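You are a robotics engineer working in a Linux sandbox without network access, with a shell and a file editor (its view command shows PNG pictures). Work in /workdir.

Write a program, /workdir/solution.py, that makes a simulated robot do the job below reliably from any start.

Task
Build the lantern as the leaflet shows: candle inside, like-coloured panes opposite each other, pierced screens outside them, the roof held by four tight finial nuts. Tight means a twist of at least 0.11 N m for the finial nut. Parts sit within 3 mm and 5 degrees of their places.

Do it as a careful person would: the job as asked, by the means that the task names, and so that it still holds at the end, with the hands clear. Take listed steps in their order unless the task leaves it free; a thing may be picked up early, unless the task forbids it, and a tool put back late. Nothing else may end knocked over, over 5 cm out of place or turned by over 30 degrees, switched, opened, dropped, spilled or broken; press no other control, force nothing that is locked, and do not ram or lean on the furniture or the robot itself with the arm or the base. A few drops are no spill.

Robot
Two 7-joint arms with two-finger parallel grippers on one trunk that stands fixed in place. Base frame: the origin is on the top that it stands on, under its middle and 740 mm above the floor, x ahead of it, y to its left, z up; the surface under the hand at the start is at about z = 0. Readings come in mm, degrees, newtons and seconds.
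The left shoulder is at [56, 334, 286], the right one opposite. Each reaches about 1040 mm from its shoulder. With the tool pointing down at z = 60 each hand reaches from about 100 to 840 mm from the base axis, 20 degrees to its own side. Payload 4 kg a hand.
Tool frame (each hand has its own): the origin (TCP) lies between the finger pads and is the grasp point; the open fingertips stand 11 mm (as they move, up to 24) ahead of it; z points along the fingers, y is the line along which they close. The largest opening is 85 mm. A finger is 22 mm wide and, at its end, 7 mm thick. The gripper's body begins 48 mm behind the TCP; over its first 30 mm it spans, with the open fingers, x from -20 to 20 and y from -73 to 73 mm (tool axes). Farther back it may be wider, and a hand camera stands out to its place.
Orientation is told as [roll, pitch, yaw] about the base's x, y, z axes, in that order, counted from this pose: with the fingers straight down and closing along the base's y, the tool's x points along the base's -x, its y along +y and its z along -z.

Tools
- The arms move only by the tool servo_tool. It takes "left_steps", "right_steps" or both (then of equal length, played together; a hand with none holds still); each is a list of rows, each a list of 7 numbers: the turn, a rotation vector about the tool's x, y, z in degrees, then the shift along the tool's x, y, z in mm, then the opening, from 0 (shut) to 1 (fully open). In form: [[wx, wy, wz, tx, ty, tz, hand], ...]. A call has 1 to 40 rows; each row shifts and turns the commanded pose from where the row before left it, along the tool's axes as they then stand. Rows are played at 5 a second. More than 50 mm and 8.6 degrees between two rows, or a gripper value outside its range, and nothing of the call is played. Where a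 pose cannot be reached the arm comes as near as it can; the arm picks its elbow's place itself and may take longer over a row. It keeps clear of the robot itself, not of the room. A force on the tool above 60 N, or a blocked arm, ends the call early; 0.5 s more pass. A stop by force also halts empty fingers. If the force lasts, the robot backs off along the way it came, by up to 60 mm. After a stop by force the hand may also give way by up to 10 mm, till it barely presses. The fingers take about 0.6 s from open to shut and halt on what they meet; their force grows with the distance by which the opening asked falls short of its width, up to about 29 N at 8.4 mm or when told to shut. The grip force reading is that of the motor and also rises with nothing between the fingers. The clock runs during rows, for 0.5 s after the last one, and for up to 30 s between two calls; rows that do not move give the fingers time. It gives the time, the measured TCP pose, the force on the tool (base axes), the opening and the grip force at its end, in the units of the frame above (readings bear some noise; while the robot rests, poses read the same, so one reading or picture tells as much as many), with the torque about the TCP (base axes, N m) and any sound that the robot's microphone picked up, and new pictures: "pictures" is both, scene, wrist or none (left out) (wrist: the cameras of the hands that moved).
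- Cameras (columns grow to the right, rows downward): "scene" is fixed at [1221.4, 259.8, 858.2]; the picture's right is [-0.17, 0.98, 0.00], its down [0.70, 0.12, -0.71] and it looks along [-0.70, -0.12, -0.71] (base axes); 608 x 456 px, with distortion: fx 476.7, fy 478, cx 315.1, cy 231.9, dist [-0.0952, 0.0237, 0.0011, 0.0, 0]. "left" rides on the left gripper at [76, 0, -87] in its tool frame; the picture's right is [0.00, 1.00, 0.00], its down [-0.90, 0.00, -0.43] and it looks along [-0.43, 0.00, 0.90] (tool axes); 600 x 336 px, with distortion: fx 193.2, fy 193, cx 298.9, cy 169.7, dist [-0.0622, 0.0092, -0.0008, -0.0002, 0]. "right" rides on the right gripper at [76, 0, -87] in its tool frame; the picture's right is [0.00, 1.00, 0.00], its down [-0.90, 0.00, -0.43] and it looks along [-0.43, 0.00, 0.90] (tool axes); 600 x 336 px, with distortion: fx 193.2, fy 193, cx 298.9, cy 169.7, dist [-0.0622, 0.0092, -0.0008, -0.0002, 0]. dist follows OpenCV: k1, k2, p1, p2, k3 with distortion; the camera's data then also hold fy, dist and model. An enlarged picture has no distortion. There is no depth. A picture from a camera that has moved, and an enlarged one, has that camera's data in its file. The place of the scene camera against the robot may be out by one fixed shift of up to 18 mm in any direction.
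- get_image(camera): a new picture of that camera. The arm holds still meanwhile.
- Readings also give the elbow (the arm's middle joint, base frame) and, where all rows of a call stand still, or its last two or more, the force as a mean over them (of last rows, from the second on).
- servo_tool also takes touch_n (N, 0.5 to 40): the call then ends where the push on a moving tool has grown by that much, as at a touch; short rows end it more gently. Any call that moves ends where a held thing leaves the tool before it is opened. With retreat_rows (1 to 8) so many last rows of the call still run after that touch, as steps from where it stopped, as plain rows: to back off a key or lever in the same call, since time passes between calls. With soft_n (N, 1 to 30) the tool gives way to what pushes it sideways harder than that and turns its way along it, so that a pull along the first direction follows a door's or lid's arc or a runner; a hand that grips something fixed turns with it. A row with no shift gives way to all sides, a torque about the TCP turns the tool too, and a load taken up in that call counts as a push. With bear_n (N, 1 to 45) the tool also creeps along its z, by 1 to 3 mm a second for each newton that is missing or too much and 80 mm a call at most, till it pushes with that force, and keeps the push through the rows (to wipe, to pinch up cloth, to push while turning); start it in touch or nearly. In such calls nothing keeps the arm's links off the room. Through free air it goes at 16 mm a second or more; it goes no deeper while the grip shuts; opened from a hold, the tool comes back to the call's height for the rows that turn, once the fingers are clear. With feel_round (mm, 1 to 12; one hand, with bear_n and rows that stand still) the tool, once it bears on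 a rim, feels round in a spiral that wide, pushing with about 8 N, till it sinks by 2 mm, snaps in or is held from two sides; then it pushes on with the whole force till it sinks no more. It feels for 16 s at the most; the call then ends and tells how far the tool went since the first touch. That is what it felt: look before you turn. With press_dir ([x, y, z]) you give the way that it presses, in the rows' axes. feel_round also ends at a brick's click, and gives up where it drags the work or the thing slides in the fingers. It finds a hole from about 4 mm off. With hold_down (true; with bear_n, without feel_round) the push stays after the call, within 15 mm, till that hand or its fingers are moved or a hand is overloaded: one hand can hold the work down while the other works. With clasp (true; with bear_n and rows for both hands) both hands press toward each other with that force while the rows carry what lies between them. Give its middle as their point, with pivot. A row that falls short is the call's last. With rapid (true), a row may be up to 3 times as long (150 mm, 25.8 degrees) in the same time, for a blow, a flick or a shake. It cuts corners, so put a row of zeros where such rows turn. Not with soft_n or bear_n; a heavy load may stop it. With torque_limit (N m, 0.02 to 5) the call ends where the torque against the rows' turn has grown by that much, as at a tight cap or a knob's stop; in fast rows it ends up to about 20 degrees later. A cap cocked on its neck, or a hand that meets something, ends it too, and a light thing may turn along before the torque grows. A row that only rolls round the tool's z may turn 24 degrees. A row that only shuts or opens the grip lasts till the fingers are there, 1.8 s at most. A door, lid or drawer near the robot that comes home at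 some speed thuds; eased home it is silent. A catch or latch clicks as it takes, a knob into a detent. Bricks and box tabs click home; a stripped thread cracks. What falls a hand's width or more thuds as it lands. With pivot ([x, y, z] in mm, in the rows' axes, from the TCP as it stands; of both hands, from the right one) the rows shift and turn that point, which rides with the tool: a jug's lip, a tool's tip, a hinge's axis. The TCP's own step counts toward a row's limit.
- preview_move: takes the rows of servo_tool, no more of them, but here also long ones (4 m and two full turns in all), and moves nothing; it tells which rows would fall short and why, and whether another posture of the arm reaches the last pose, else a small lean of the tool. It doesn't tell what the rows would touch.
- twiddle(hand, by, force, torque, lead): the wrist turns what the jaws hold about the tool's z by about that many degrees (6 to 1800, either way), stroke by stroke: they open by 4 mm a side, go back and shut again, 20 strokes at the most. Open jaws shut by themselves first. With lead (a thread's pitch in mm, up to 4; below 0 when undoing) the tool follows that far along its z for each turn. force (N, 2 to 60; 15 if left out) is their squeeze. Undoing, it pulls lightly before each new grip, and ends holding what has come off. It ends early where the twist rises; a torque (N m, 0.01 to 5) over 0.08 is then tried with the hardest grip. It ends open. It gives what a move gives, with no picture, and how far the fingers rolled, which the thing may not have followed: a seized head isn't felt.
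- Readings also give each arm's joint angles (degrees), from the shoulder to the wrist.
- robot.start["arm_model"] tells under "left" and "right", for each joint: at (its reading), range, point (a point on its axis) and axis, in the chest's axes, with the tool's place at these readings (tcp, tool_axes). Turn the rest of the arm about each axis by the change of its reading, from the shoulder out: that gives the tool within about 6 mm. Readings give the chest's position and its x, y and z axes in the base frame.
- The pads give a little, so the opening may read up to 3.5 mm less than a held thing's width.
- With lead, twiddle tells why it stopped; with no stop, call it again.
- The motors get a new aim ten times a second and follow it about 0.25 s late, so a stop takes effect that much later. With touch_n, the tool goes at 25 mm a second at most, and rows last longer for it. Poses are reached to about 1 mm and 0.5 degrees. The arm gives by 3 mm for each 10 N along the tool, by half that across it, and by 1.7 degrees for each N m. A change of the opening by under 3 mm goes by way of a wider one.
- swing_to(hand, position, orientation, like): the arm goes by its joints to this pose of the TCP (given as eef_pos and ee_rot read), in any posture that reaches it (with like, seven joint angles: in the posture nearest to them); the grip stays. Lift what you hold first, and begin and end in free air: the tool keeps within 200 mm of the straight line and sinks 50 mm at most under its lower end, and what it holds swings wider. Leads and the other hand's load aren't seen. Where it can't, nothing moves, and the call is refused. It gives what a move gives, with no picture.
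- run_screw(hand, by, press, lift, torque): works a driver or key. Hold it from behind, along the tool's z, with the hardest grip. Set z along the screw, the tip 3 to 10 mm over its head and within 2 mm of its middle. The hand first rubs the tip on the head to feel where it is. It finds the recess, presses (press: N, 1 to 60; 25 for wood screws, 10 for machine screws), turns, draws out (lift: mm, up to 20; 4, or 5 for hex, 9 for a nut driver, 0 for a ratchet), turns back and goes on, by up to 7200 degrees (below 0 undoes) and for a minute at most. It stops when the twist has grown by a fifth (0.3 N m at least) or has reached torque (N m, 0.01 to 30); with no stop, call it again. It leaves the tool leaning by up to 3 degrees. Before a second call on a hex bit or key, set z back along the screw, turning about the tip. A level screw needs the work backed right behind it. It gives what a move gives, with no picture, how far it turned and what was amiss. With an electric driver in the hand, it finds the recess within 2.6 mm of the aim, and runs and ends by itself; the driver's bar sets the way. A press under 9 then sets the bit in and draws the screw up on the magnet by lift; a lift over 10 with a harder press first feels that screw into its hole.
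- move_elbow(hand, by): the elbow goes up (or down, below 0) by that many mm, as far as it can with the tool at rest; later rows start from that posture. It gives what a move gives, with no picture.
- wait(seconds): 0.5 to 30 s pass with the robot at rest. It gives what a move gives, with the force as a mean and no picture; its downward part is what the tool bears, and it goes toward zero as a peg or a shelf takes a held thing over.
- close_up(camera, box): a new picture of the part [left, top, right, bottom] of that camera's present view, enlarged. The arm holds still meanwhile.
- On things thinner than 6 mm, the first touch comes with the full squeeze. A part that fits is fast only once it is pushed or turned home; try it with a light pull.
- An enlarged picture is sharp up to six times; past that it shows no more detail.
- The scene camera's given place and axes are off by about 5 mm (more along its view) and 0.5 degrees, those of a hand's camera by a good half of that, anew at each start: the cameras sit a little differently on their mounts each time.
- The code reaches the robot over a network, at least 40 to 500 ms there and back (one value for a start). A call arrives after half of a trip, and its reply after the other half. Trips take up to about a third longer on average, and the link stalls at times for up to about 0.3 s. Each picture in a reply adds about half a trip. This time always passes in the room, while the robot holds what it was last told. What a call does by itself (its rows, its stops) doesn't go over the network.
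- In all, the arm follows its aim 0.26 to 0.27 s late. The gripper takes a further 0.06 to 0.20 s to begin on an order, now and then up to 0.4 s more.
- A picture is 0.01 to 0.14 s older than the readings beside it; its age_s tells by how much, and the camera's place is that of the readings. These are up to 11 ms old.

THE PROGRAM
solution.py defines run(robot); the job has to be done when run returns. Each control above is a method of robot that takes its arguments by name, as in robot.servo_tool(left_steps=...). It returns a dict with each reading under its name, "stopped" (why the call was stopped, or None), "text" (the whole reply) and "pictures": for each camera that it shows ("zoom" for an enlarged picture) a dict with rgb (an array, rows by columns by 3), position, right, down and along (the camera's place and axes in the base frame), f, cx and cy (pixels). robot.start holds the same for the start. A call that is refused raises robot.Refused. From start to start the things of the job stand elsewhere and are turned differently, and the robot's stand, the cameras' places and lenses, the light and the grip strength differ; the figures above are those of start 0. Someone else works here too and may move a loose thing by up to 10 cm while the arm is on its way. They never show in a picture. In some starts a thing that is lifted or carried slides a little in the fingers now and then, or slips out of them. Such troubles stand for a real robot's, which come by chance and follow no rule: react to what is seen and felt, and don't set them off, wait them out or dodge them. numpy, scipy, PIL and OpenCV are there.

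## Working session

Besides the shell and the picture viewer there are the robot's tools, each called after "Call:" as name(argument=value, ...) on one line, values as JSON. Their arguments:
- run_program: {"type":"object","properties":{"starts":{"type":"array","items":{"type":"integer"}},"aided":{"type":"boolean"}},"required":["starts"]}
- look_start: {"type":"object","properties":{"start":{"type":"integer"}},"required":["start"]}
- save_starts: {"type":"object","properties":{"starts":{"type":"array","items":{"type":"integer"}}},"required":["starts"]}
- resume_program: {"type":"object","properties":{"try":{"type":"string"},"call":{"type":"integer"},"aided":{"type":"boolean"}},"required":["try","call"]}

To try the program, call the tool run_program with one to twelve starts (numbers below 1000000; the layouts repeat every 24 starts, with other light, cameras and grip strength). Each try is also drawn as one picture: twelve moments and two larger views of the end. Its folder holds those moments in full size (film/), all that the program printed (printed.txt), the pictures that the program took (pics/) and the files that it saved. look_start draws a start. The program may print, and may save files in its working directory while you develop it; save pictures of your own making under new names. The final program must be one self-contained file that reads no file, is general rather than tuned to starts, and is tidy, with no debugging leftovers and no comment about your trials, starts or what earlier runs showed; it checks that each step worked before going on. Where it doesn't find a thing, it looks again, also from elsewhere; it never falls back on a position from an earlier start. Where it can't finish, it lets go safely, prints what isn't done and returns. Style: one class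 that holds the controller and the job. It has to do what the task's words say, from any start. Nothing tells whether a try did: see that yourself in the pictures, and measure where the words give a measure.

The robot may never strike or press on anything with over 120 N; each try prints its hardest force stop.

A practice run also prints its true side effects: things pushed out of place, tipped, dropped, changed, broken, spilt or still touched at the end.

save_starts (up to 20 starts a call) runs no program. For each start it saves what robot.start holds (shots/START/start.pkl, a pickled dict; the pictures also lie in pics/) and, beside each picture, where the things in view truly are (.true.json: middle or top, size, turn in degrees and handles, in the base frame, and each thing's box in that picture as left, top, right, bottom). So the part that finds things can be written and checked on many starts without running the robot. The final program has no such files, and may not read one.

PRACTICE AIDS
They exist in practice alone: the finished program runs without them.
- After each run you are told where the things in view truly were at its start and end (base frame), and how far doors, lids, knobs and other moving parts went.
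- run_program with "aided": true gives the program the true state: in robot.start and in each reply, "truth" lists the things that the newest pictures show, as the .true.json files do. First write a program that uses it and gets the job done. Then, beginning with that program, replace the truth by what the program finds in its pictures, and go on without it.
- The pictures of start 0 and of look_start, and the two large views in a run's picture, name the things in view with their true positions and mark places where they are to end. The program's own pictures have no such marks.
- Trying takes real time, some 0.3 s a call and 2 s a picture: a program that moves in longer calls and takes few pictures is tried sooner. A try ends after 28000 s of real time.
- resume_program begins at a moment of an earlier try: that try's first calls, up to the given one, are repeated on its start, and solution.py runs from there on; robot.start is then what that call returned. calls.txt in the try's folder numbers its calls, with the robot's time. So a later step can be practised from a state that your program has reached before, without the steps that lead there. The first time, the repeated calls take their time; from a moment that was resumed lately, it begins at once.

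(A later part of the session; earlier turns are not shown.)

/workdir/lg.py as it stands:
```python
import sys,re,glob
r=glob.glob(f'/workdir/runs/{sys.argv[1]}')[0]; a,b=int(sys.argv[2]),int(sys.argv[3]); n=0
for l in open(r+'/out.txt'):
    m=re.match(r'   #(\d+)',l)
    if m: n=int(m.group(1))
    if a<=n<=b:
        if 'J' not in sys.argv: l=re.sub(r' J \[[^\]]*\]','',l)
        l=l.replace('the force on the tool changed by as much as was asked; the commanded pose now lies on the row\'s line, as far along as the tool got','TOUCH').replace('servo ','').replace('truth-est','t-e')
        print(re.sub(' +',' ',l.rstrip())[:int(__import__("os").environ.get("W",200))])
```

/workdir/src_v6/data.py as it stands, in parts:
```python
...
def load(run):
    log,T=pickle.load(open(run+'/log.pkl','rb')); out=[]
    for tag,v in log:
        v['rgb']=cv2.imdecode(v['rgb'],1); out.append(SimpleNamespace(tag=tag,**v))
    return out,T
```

```bash
cd /workdir && for d in runs/035_*; do echo == $d; cut -c1-170 $d/printed.txt | head -40; done
```

```text
== runs/035_start2
TROUBLE 96 practice drop
  toppled True 106 purple pane [(90, [30.0, 33.0], 1)]
  pinch at [ 2.1  0.  -8. ] slant -38 tilt 51 142
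OK purple pane 1 after 1 upside down 0
TROUBLE 231 practice drop
  toppled True 242 screen [(90, [0.0, 2.0], 306)]
  pinch at [ -0.3  -0.  104.5] slant -39 tilt 51 242
TROUBLE 242 no finger gets under the screen
FAILED screen 3
TROUBLE 254 practice drop
  toppled True 264 screen [(93, [0.0, 12.0], 1), (90, [0.0, 2.0], 331)]
  pinch at [ 29.    0.  -17.8] slant -70 tilt 17 268
TROUBLE 268 the left arm could not get to [ 222. -267.   87.]
  toppled True 278 screen [(93, [0.0, 12.0], 1), (90, [0.0, 2.0], 331)]
  pinch at [-63.6   0.   52.8] slant -60 tilt 27 315
OK screen 4 after 2 upside down 0
   #339 901s servo l [439.3, 400.5, 376.1] [0.1, 0.1, 180.0] o 0.1 F [0.5, 0.5, 0.4] J [27 12 48 84 -9 88 21] 339 calls
== runs/035_start3
TROUBLE 100 practice drop
  toppled True 110 purple pane [(94, [0.0, 29.0], 1)]
  pinch at [-51.7   0.   25.2] slant -60 tilt 18 146
TROUBLE 146 the fingers missed the purple pane
  toppled True 156 purple pane [(93, [0.0, 12.0], 1)]
  pinch at [62.8  0.  16. ] slant -70 tilt 21 194
TROUBLE 194 the fingers missed the purple pane
  toppled True 204 purple pane [(93, [0.0, 12.0], 2)]
  pinch at [62.8  0.  34.4] slant -70 tilt 21 242
TROUBLE 242 the fingers missed the purple pane
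  toppled True 252 purple pane [(94, [0.0, 12.0], 1)]
  pinch at [63.6  0.  16. ] slant -60 tilt 30 288
TROUBLE 288 the fingers missed the purple pane
FAILED purple pane 1
TROUBLE 318 practice drop
  toppled True 328 screen [(95, [0.0, 25.0], 140)]
  pinch at [  1.6  -0.  104.7] slant -60 tilt 30 328
TROUBLE 328 no finger gets under the screen
FAILED screen 1
TROUBLE 377 practice drop
  toppled False 387 screen [(91, [0.0, 38.0], 214), (94, [1.0, 24.0], 269)]
TROUBLE 387 not found
FAILED screen 4
   #389 913s servo r [340.3, -370.3, 374.2] [-0.1, -0.1, 179.8] o 85.3 F [-0.3, -0.5, 0.1] J [-36  -4 -26  97  -2  86  11] 389 calls
== runs/035_start4
TROUBLE 77 practice drop
  toppled True 87 orange pane [(68, [0.0, 49.0], 1)]
  pinch at [58.8  0.  58.3] slant -48 tilt 54 123
OK orange pane 2 after 1 upside down 0
TROUBLE 177 practice drop
  toppled True 187 purple pane [(90, [30.0, 33.0], 0)]
  pinch at [43.7  0.  16. ] slant -50 tilt 40 219
OK purple pane 2 after 1 upside down 0
TROUBLE 301 practice drop
  toppled True 311 screen [(27, [30.0, 142.0], 2)]
  pinch at [45.9  0.  34.9] slant -9 tilt 59 338
TROUBLE 338 the fingers missed the screen
  toppled True 348 screen [(90, [30.0, 32.0], 2)]
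  pinch at [ 29.    0.  123.8] slant -40 tilt 50 380
TROUBLE 388 row 1 steps farther than a row can; nothing moved
TROUBLE 396 the right arm could not get to [ 298. -249.  313.]
TROUBLE 404 the right arm could not get to [ 298. -249.  313.]
FAILED screen 3
row 1 steps farther than a row can; nothing moved 411 calls
== runs/035_start6
TROUBLE 76 practice drop
  toppled False 86 orange pane [(91, [0.0, 13.0], 137)]
TROUBLE 86 not found
FAILED orange pane 2
TROUBLE 155 practice drop
  toppled True 165 screen [(112, [0.0, 49.0], 1)]
  pinch at [-0.3  0.  -0.3] slant -21 tilt 57 198
OK screen 2 after 1 upside down 0
TROUBLE 231 practice drop
  toppled True 241 screen [(51, [8.0, 88.0], 0)]
  pinch at [45.8  0.  80.6] slant -19 tilt 65 276
TROUBLE 281 the screen can't be made out in the fingers
  toppled True 297 screen [(90, [30.0, 32.0], 2)]
  pinch at [-53.5   0.   71.2] slant -40 tilt 50 327
OK screen 3 after 2 upside down 1
   #352 871s servo l [438.6, 401.8, 377.5] [0.2, -0.2, -179.8] o 0.0 F [0.5, -0.8, 0.7] J [-16  10  -6  82   1  88  10] 352 calls
== runs/035_start7
TROUBLE 57 practice drop
  toppled True 67 orange pane [(50, [8.0, 91.0], 0)]
  pinch at [41.2  0.  87.4] slant -49 tilt 26 115
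TROUBLE 130 row 1 steps farther than a row can; nothing moved
  toppled False 143 orange pane [(42, [284.0, 414.0], 339)]
TROUBLE 143 not found
FAILED orange pane 1
TROUBLE 158 the right arm was stopped on its way
  toppled True 178 orange pane [(94, [0.0, 13.0], 1), (90, [0.0, 3.0], 275)]
  pinch at [  0.4  -0.  104.7] slant -63 tilt 26 178
TROUBLE 178 no finger gets under the orange pane
FAILED orange pane 2
TROUBLE 195 the left arm could not get to [471.  46. 213.]
  toppled False 212 purple pane []
TROUBLE 212 not found
FAILED purple pane 1
TROUBLE 226 the right arm was stopped on its way
  toppled False 243 purple pane []
TROUBLE 243 not found
FAILED purple pane 2
TROUBLE 260 the screen can't be taken where it is
  toppled False 272 screen []
TROUBLE 272 not found
FAILED screen 1
TROUBLE 288 the screen can't be taken where it is
  toppled False 300 screen []
TROUBLE 300 not found
FAILED screen 2
TROUBLE 314 practice drop
  toppled True 326 screen [(28, [27.0, 141.0], 0)]
  pinch at [46.1  0.  53.4] slant -0 tilt 66 327
TROUBLE 327 the left arm could not get to [440. 400. 376.]
  toppled True 340 screen [(28, [27.0, 141.0], 0)]
  pinch at [46.1  0.  81. ] slant -0 tilt 66 341
TROUBLE 341 the left arm could not get to [440. 400. 376.]
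  toppled True 354 screen [(28, [27.0, 141.0], 0)]
  pinch at [-45.3   0.   43.8] slant -26 tilt 48 355
TROUBLE 355 the left arm could not get to [440. 400. 376.]
  toppled True 368 screen [(28, [27.0, 141.0], 1)]
  pinch at [44.7  0.  52.7] slant -38 tilt 60 369
== runs/035_start8
TROUBLE 96 practice drop
  toppled True 106 purple pane [(94, [0.0, 13.0], 1)]
TROUBLE 106 no finger gets under the purple pane
FAILED purple pane 1
TROUBLE 137 practice drop
  toppled True 147 screen [(94, [0.0, 12.0], 1)]
  pinch at [-62.8   0.   43.6] slant -70 tilt 20 185
TROUBLE 185 the fingers missed the screen
  toppled True 196 screen [(94, [0.0, 12.0], 1)]
  pinch at [-62.8   0.   43.6] slant -70 tilt 20 235
TROUBLE 235 the fingers missed the screen
  toppled True 245 screen [(94, [0.0, 12.0], 1)]
  pinch at [-62.8   0.   52.8] slant -70 tilt 20 282
TROUBLE 282 the fingers missed the screen
  toppled True 292 screen [(94, [0.0, 11.0], 1)]
  pinch at [-62.8   0.   43.6] slant -70 tilt 20 331
TROUBLE 331 the fingers missed the screen
FAILED screen 1
TROUBLE 361 practice drop
  toppled True 371 screen [(30, [30.0, 138.0], 1), (94, [0.0, 11.0], 238)]
  pinch at [45.9  0.  44.1] slant -9 tilt 59 398
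TROUBLE 403 the screen can't be made out in the fingers
  toppled False 419 screen [(47, [6.0, 135.0], 31), (94, [0.0, 11.0], 245)]
TROUBLE 419 not found
FAILED screen 3
   #422 1042s swing r [340.2, -370.3, 375.8] [0.3, -0.1, -179.8] o 85.4 F [-0.5, 0.2, -0.2] J [-9 -4  0 98  0 86  8] 422 calls
```

```bash
cd /workdir && W=210 python3 lg.py 035_start7 113 160 J | grep -v "match\|HELD" | head -70
```

```text
 #113 254s r [220.5, -2.0, 249.4] [-22.8, -13.0, 27.1] o 3.2 F [-0.3, 1.2, -0.9] J [ -75 -22 -146 100 14 70 127]
 #114 255s r [219.6, -3.3, 257.3] [-22.8, -13.0, 27.1] o 3.2 F [-0.3, 0.4, 0.1] J [ -75 -21 -146 100 14 71 127]
 #115 256s r [219.6, -3.3, 257.2] [-22.9, -13.0, 27.1] o 3.2 F [-0.3, 0.5, -1.0] J [ -75 -21 -146 100 14 71 127]
 #116 263s r [430.3, -37.4, 329.3] [0.0, 50.0, -89.7] o 3.2 F [0.0, -0.1, -1.1] J [-133 -23 -123 106 -68 85 121]
 #117 268s l [290.0, 141.7, 351.4] [0.7, -69.9, -90.8] o 26.2 F [0.0, 0.5, 0.4] J [ 21 9 51 135 -59 96 -30]
 #119 271s l [570.8, 142.2, 352.9] [0.0, -70.0, -89.8] o 26.2 F [0.2, 0.0, 0.4] J [ 6 39 31 86 -79 103 -52]
 #121 275s l [427.9, 81.9, 392.6] [0.1, -40.2, -90.0] o 26.2 F [0.0, -0.6, -0.7] J [ 37 9 35 95 -46 80 -82]
 #122 277s l [429.1, 77.7, 385.8] [0.0, -40.2, -90.0] o 26.2 F [-1.3, 0.0, -0.3] J [ 37 10 35 96 -47 78 -82]
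 #123 280s l [429.5, 46.3, 346.2] [0.0, -40.2, -90.0] o 26.2 F [0.8, 0.7, 0.0] J [ 41 13 35 101 -50 72 -79]
 #124 282s l [429.6, 46.4, 346.6] [0.1, -40.7, -90.0] o 3.1 F [-0.7, 1.2, 0.5] J [ 40 13 35 101 -51 72 -78]
 #125 284s r [430.2, -37.6, 329.2] [0.0, 50.0, -89.7] o 26.2 F [0.4, 0.0, 0.6] J [-133 -23 -123 106 -68 85 122]
 #126 286s r [430.8, -83.6, 368.3] [0.0, 50.0, -89.7] o 26.2 F [-0.5, -0.4, -0.2] J [-136 -20 -120 102 -64 92 120]
 #127 291s r [341.3, -369.7, 375.3] [-0.1, -0.2, -179.8] o 26.2 F [0.2, 0.2, 0.7] J [-99 -15 -69 96 -14 90 31]
 #128 296s swing r [340.2, -370.3, 375.6] [0.0, 0.1, 180.0] o 26.2 F [0.0, -0.1, -0.1] J [-6 -4 2 98 0 86 8]
 #129 313s l [430.9, 16.9, 322.6] [143.8, -25.4, 58.9] o 3.1 F [0.1, 0.4, -0.1] J [ 22 122 -151 41 5 118 -83] left hand out of reach, approached as far as the arm can: row 29 (row 29: joint 6 at its end (1 is a
orange pane 1 row 1 steps farther than a row can; nothing moved
 #131 315s r [340.2, -370.4, 375.8] [0.0, 0.2, 180.0] o 26.2 F [-0.4, -0.6, 0.4] J [-6 -4 2 98 0 86 8]
 #132 324s l [430.9, 16.8, 322.7] [143.8, -25.4, 58.9] o 3.1 F [0.3, -0.4, -0.7] J [ 22 122 -151 41 5 118 -83] left hand out of reach, approached as far as the arm can: row 2 (row 2: joint 6 at its end (1 is at
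the left arm could not get to [214. -24. 158.]
 #133 333s l [430.8, 16.7, 322.7] [143.8, -25.4, 58.9] o 3.1 F [-0.4, 0.3, 0.1] J [ 22 122 -151 41 5 118 -83] left hand out of reach, approached as far as the arm can: row 2 (row 2: joint 6 at its end (1 is at 
the left arm could not get to [214. -24. 158.]
 #134 334s l [430.4, 17.0, 316.3] [144.3, -25.1, 58.7] o 3.1 F [0.9, -1.1, -1.2] J [ 20 122 -145 40 1 118 -80] left hand out of reach, approached as far as the arm can: row 2 (row 2: joint 6 at its end (1 is at
row 1 steps farther than a row can; nothing moved
STEP set_sheet ['orange pane', 0] # 135 cpu 126
 #136 338s r [227.9, -87.1, 312.4] [0.3, -0.2, 130.6] o 85.5 F [-0.2, -0.1, 0.3] J [-51 -25 -75 105 -24 83 -68] the left wrist leant on something, up to 5 N
 #138 340s r [289.5, 49.1, 313.4] [0.3, -0.2, 138.8] o 85.5 F [0.6, 0.1, 0.4] J [ -80 -36 -101 81 -36 91 -65]
 #140 349s r [225.7, 80.4, 313.4] [-0.1, 0.0, -11.9] o 85.5 F [-0.1, -0.9, 0.6] J [ -93 -21 -147 82 -11 80 114] the left wrist leant on something, up to 6 N
 #142 351s r [155.3, -51.3, 312.2] [-0.1, 0.2, -4.2] o 85.5 F [1.0, -0.9, 0.2] J [ -78 0 -145 106 0 74 109]
 toppled False [213.6 -24.1 132. ] y131.9 t180.0
 orange pane t-e [-71.6 -73.9 0. ] yaw 8.1 tilt 0 180.0
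orange pane 1 not found
 #144 388s r [339.7, -368.9, 374.8] [0.0, -0.4, 179.9] o 85.5 F [0.5, 0.3, -0.2] J [-128 5 -122 97 4 86 5]
 #145 395s swing r [340.4, -370.1, 375.6] [-0.1, 0.1, 179.8] o 85.5 F [0.2, 0.4, 0.4] J [-5 -4 4 98 0 86 8]
 #146 402s l [430.3, 17.0, 315.2] [144.6, -25.5, 58.6] o 3.1 F [0.4, 0.3, 0.3] J [ 20 122 -145 41 1 118 -81] left hand out of reach, approached as far as the arm can: row 2 (row 2: joint 6 at its end (1 is at t
the left arm could not get to [214. -24. 158.]
 #147 410s l [431.5, 17.0, 315.4] [144.5, -25.5, 59.1] o 3.1 F [0.6, -0.6, -0.2] J [ 20 122 -145 41 2 118 -80] left hand out of reach, approached as far as the arm can: row 2 (row 2: joint 6 at its end (1 is at
the left arm could not get to [214. -24. 158.]
 #148 411s l [432.6, 16.3, 307.0] [145.4, -25.9, 59.2] o 3.1 F [0.3, 0.3, -0.4] J [ 20 122 -144 40 2 118 -80] left hand out of reach, approached as far as the arm can: row 2 (row 2: joint 6 at its end (1 is at 
row 1 steps farther than a row can; nothing moved
STEP set_sheet ['orange pane', 180] # 149 cpu 344
 #150 415s r [110.2, -165.2, 208.0] [-0.1, 0.1, -107.5] o 85.5 F [-0.1, 0.0, 0.3] J [ 29 -14 -33 136 -9 56 16]
 inspect right orange pane True [142.5 -97.8 8. ] y139.8 t0.0
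 orange pane t-e [-0.5 -0.2 0. ] yaw 0.2 tilt 0 0.0
 choose orange pane ('take tw34 lean0 hold', '[ 0. 0. 105.] y180.0 t180.0', False) 0.0s
 #152 419s r [141.1, -98.4, 174.6] [-0.4, -0.1, -40.0] o 26.0 F [0.0, -0.1, -0.2] J [ 39 5 -33 131 4 46 65]
 confirm orange pane True [-0. -0.2 0. ]
 orange pane t-e [-0.4 0. 0. ] yaw 0.1 tilt 0 0.0
 #154 421s r [142.4, -97.9, 165.0] [0.0, 0.3, -40.1] o 26.0 F [-1.2, 0.6, -0.2] J [ 39 6 -33 132 5 43 64]
 #155 425s r [142.3, -98.6, 112.4] [0.0, 0.3, -40.1] o 26.0 F [0.4, 0.5, 1.3] J [ 45 15 -30 138 14 30 54]
 #156 427s r [142.6, -98.4, 112.7] [0.1, -0.2, -40.1] o 3.2 F [0.7, -0.1, 0.3] J [ 46 15 -29 137 15 30 53]
 #157 429s r [142.5, -98.7, 132.4] [0.1, -0.1, -40.1] o 3.2 F [-0.1, 0.4, -0.9] J [ 42 12 -32 136 11 35 57]
 #158 434s r [392.4, -4.0, 312.5] [4.3, 1.8, -143.1] o 3.2 F [-9.8, 4.0, 1.9] J [ 38 22 -15 79 10 79 -16] the left upper arm leant on something, up to 95 N | hardest press of base, trunk or arm so far: 92 N | s
orange pane 2 the right arm was stopped on its way
 #159 442s l [459.0, 6.1, 315.1] [153.1, -27.5, 54.0] o 5.1 F [12.2, -10.0, 4.3] J [ 20 122 -148 38 2 114 -87] left hand out of reach, approached as far as the arm can: row 2 (row 2: joint 6 at its end (1 is at
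the left arm could not get to [214. -24. 158.]
 #160 449s l [459.0, 6.2, 314.8] [153.2, -27.6, 54.0] o 5.1 F [13.2, -9.6, 3.7] J [ 20 122 -148 38 2 114 -87] left hand out of reach, approached as far as the arm can: row 2 (row 2: joint 6 at its end (1 is at 
the left arm could not get to [214. -24. 158.]
```

```bash
cd /workdir && W=200 python3 lg.py 035_start4 311 340 J | grep -v "match\|HELD" | head -70; python3 - <<'E'
import pickle
s=pickle.load(open('/workdir/shots/0/start.pkl','rb'))
print(s['arm_model']['left']['range'],s['arm_model']['right']['range'])
E
```

```text
 #312 895s l [439.6, 398.2, 378.1] [0.1, -0.1, -179.8] o 0.1 F [0.7, -0.1, -0.4] J [-7 10 4 83 -1 88 11]
 #313 902s r [314.7, -241.3, 94.7] [-42.0, -45.9, -176.9] o 16.1 F [0.5, -0.2, -1.0] J [ -8 52 9 107 -33 80 26]
 #314 907s r [279.4, -201.4, 62.4] [-42.0, -45.9, -176.8] o 16.1 F [0.5, -0.1, 0.7] J [ -5 54 7 115 -38 71 30]
 rack [([229.0, -104.0, 15.0], 49.0)]
 #316 909s r [279.5, -201.5, 62.4] [-42.0, -45.9, -176.9] o 7.5 F [0.0, 0.2, -0.4] J [ -5 54 7 115 -38 71 30]
 #317 911s r [279.3, -201.8, 62.5] [-41.9, -46.0, -177.0] o 6.1 F [-1.4, -1.4, 0.4] J [ -5 54 7 115 -38 71 30]
 #318 918s r [279.3, -201.8, 62.5] [-41.9, -46.0, -177.0] o 6.1 F [-1.5, -1.3, 0.8] J [ -5 54 7 115 -38 71 30]
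 #319 920s r [280.2, -201.2, 70.4] [-41.9, -45.9, -177.0] o 3.7 F [-1.3, 0.0, -0.5] J [ -5 53 7 115 -38 72 30]
 rack [([229.0, -104.0, 15.0], 49.0)]
 #321 927s r [280.1, -201.2, 70.3] [-41.9, -45.9, -177.0] o 3.7 F [1.3, 0.9, -1.0] J [ -5 53 7 115 -38 72 30]
 #322 929s r [279.4, -201.9, 79.3] [-42.6, -46.0, -176.1] o 3.1 F [0.3, 0.2, -0.5] J [ -5 52 7 115 -38 73 29]
 #323 931s r [280.7, -201.5, 87.3] [-42.5, -45.6, -176.2] o 2.3 F [-0.1, -0.1, 0.6] J [ -5 51 7 115 -37 74 29]
 #324 933s r [279.6, -202.2, 95.9] [-42.0, -45.4, -176.5] o 2.3 F [-0.6, 0.9, 0.0] J [ -5 49 7 116 -37 74 28]
 #325 934s r [280.0, -202.0, 103.6] [-42.5, -45.9, -176.2] o 2.3 F [-0.3, 0.1, -0.1] J [ -5 49 7 115 -37 75 27]
 #326 936s r [280.9, -201.9, 111.5] [-42.5, -45.9, -176.2] o 2.3 F [-0.5, -0.7, -0.8] J [ -5 48 7 115 -36 76 26]
 rack [([229.0, -104.0, 15.0], 49.0)]
 #328 938s r [280.4, -202.5, 119.7] [-42.5, -45.9, -176.2] o 2.3 F [-1.0, 0.0, -0.9] J [ -5 46 7 116 -36 77 26]
 #329 940s r [280.2, -202.4, 127.2] [-42.5, -46.0, -176.2] o 2.3 F [-0.2, -0.3, -0.8] J [ -5 45 8 116 -36 78 25]
 #330 942s r [280.4, -202.2, 135.0] [-42.3, -45.8, -176.4] o 2.3 F [-0.1, 0.4, -0.4] J [ -5 44 8 116 -36 79 24]
 #331 944s r [280.6, -203.2, 142.5] [-42.4, -45.8, -176.3] o 0.0 F [-0.1, -0.2, -0.6] J [ -5 43 8 116 -35 80 24]
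 #332 945s r [280.4, -203.2, 142.6] [-42.4, -45.8, -176.3] o 0.0 F [-0.8, 0.4, -0.2] J [ -5 43 8 116 -35 80 24] stopped in row 1 (right hand): the held thing left the tool; the commanded pose is now t
 #333 947s r [280.1, -202.1, 158.7] [-42.4, -45.8, -176.3] o 0.0 F [0.7, -0.9, 0.6] J [ -5 41 8 115 -35 82 22]
 #334 949s r [280.7, -202.9, 167.2] [-42.4, -45.8, -176.4] o 0.0 F [0.3, -0.3, -1.0] J [ -5 40 8 115 -35 83 22]
 #335 951s r [280.7, -202.7, 175.3] [-42.4, -45.8, -176.4] o 0.0 F [0.7, -0.2, 0.3] J [ -5 38 8 115 -34 84 21]
 rack [([229.0, -104.0, 15.0], 49.0)]
 #337 954s r [280.6, -202.3, 184.1] [-42.4, -45.8, -176.4] o 0.0 F [0.2, -0.1, -0.8] J [ -5 37 8 115 -34 85 20]
 #338 955s r [280.5, -202.3, 184.0] [-42.4, -45.8, -176.3] o 0.0 F [-0.5, 0.4, 0.3] J [ -5 37 8 115 -34 85 20]
screen 3 the fingers missed the screen
 #339 957s l [439.6, 398.2, 378.1] [0.1, -0.1, -179.8] o 0.1 F [0.7, 0.4, 0.1] J [-7 10 4 82 -1 88 11]
 #340 960s r [340.6, -367.7, 376.6] [0.1, -0.2, -179.9] o 0.0 F [0.3, -0.2, 0.2] J [ 0 -4 8 98 1 87 7]
STEP set_sheet ['screen', 180] # 340 cpu 224
[[-175.0, 175.0], [-126.0, 126.0], [-175.0, 175.0], [2.0, 145.0], [-175.0, 175.0], [-117.0, 117.0], [-175.0, 175.0]] [[-175.0, 175.0], [-126.0, 126.0], [-175.0, 175.0], [2.0, 145.0], [-175.0, 175.0], [-117.0, 117.0], [-175.0, 175.0]]
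```

```bash
cd /workdir && ls runs/030_start* -d; ls runs/030_start7* | head -30; for d in runs/02[3-9]_* runs/030_*; do if grep -q "slipped\|Not done" $d/printed.txt; then echo $d $(grep -c slipped $d/printed.txt) $(grep "slipped" $d/printed.txt | tr '\n' ';' | cut -c1-150) '|' $(tail -1 $d/printed.txt | cut -c1-60); fi; done
```

```text
runs/030_start68
runs/030_start69
runs/030_start72
runs/030_start73
runs/030_start74
runs/030_start75
runs/030_start76
runs/030_start77
runs/030_start78
runs/030_start79
runs/030_start80
runs/030_start81
runs/030_start72:
calls.txt
film
film.png
log.pkl
out.txt
pics
printed.txt
solution.py

runs/030_start73:
calls.txt
film
film.png
log.pkl
out.txt
pics
printed.txt
solution.py

runs/030_start74:
calls.txt
film
film.png
log.pkl
out.txt
pics
printed.txt
solution.py

runs/023_start24 0 | Not done: nut 1, tightening nut 1, nut 2, tightening nut 2,
runs/023_start25 0 | Not done: nut 3, tightening nut 3, nut 4, tightening nut 4 5
runs/023_start27 1 TROUBLE 261 the nut slipped out of the fingers; | The lantern is built. 410 calls
runs/023_start32 1 TROUBLE 377 the nut slipped out of the fingers; | The lantern is built. 411 calls
runs/023_start35 0 | Not done: nut 3, tightening nut 3, nut 4, tightening nut 4 4
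runs/023_start45 1 TROUBLE 232 the roof slipped out of the fingers; | The lantern is built. 420 calls
runs/024_start24 0 | Not done: cycle 0, cycle 1, cycle 2, cycle 3 160 calls
runs/024_start27 2 TROUBLE 166 the nut slipped out of the fingers;TROUBLE 217 the nut slipped out of the fingers; | The lantern is built. 466 calls
runs/024_start30 3 TROUBLE 203 the nut slipped out of the fingers;TROUBLE 388 the nut slipped out of the fingers;TROUBLE 428 the nut slipped out of the fingers; | Not done: cycle 1, cycle 2, cycle 3 430 calls
runs/024_start32 4 TROUBLE 174 the nut slipped out of the fingers;TROUBLE 222 the nut slipped out of the fingers;TROUBLE 382 the nut slipped out of the fingers;TROUBLE 4 | Not done: cycle 1, cycle 2, cycle 3 459 calls
runs/024_start37 5 TROUBLE 159 the nut slipped out of the fingers;TROUBLE 362 the nut slipped out of the fingers;TROUBLE 446 the nut slipped out of the fingers;TROUBLE 5 | The lantern is built. 625 calls
runs/025_start49 2 TROUBLE 250 the roof slipped out of the fingers;TROUBLE 393 the nut slipped out of the fingers; | The lantern is built. 526 calls
runs/025_start51 1 TROUBLE 205 the screen slipped out of the fingers; | Not done: screen 4, the roof, nut 1, tightening nut 1, nut 2
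runs/025_start58 3 TROUBLE 327 the nut slipped out of the fingers;TROUBLE 453 the nut slipped out of the fingers;TROUBLE 501 the nut slipped out of the fingers; | The lantern is built. 570 calls
runs/025_start59 1 TROUBLE 259 the nut slipped out of the fingers; | The lantern is built. 511 calls
runs/027_start68 0 | Not done: nut 4, tightening nut 4 802 calls
runs/027_start69 2 TROUBLE 378 the nut slipped out of the fingers;TROUBLE 395 the nut slipped out of the fingers; | Not done: nut 4, tightening nut 4 451 calls
runs/028_start0 0 | Not done: nut 1, drop, nut 2, drop, nut 3, drop, nut 4 201 c
runs/028_start14 0 | Not done: nut 1, drop, nut 2, drop, nut 3, drop, nut 4 520 c
runs/028_start2 1 TROUBLE 63 the roof slipped out of the fingers; | Not done: nut 1, drop, nut 2, drop, nut 3, drop, nut 4 178 c
runs/028_start21 0 | Not done: nut 2, drop, nut 3, drop, nut 4 233 calls
runs/028_start3 0 | Not done: nut 3, drop, nut 4 881 calls
runs/028_start9 0 | Not done: nut 1, drop, nut 2, drop, nut 3, drop, nut 4 572 c
runs/029_start10 1 TROUBLE 593 the nut slipped out of the fingers; | #686 2185s servo l [439.0, 399.9, 376.0] [0.1, 0.4, 179.8
runs/029_start21 1 TROUBLE 237 the roof slipped out of the fingers; | #540 1355s servo l [439.0, 399.2, 376.2] [0.3, -0.1, 180.
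runs/029_start3 1 TROUBLE 148 the purple pane slipped out of the fingers; | #349 568s servo r [337.8, -370.2, 375.4] [-0.2, 0.0, 179.
runs/030_start69 1 TROUBLE 194 the screen slipped out of the fingers; | Not done: screen 3, screen 4, the roof, nut 1, tightening nu
runs/030_start72 1 TROUBLE 207 the screen slipped out of the fingers; | Not done: screen 3, screen 4, the roof, nut 1, tightening nu
runs/030_start73 1 TROUBLE 80 the orange pane slipped out of the fingers; | Not done: orange pane 2, purple pane 1, purple pane 2, scree
```

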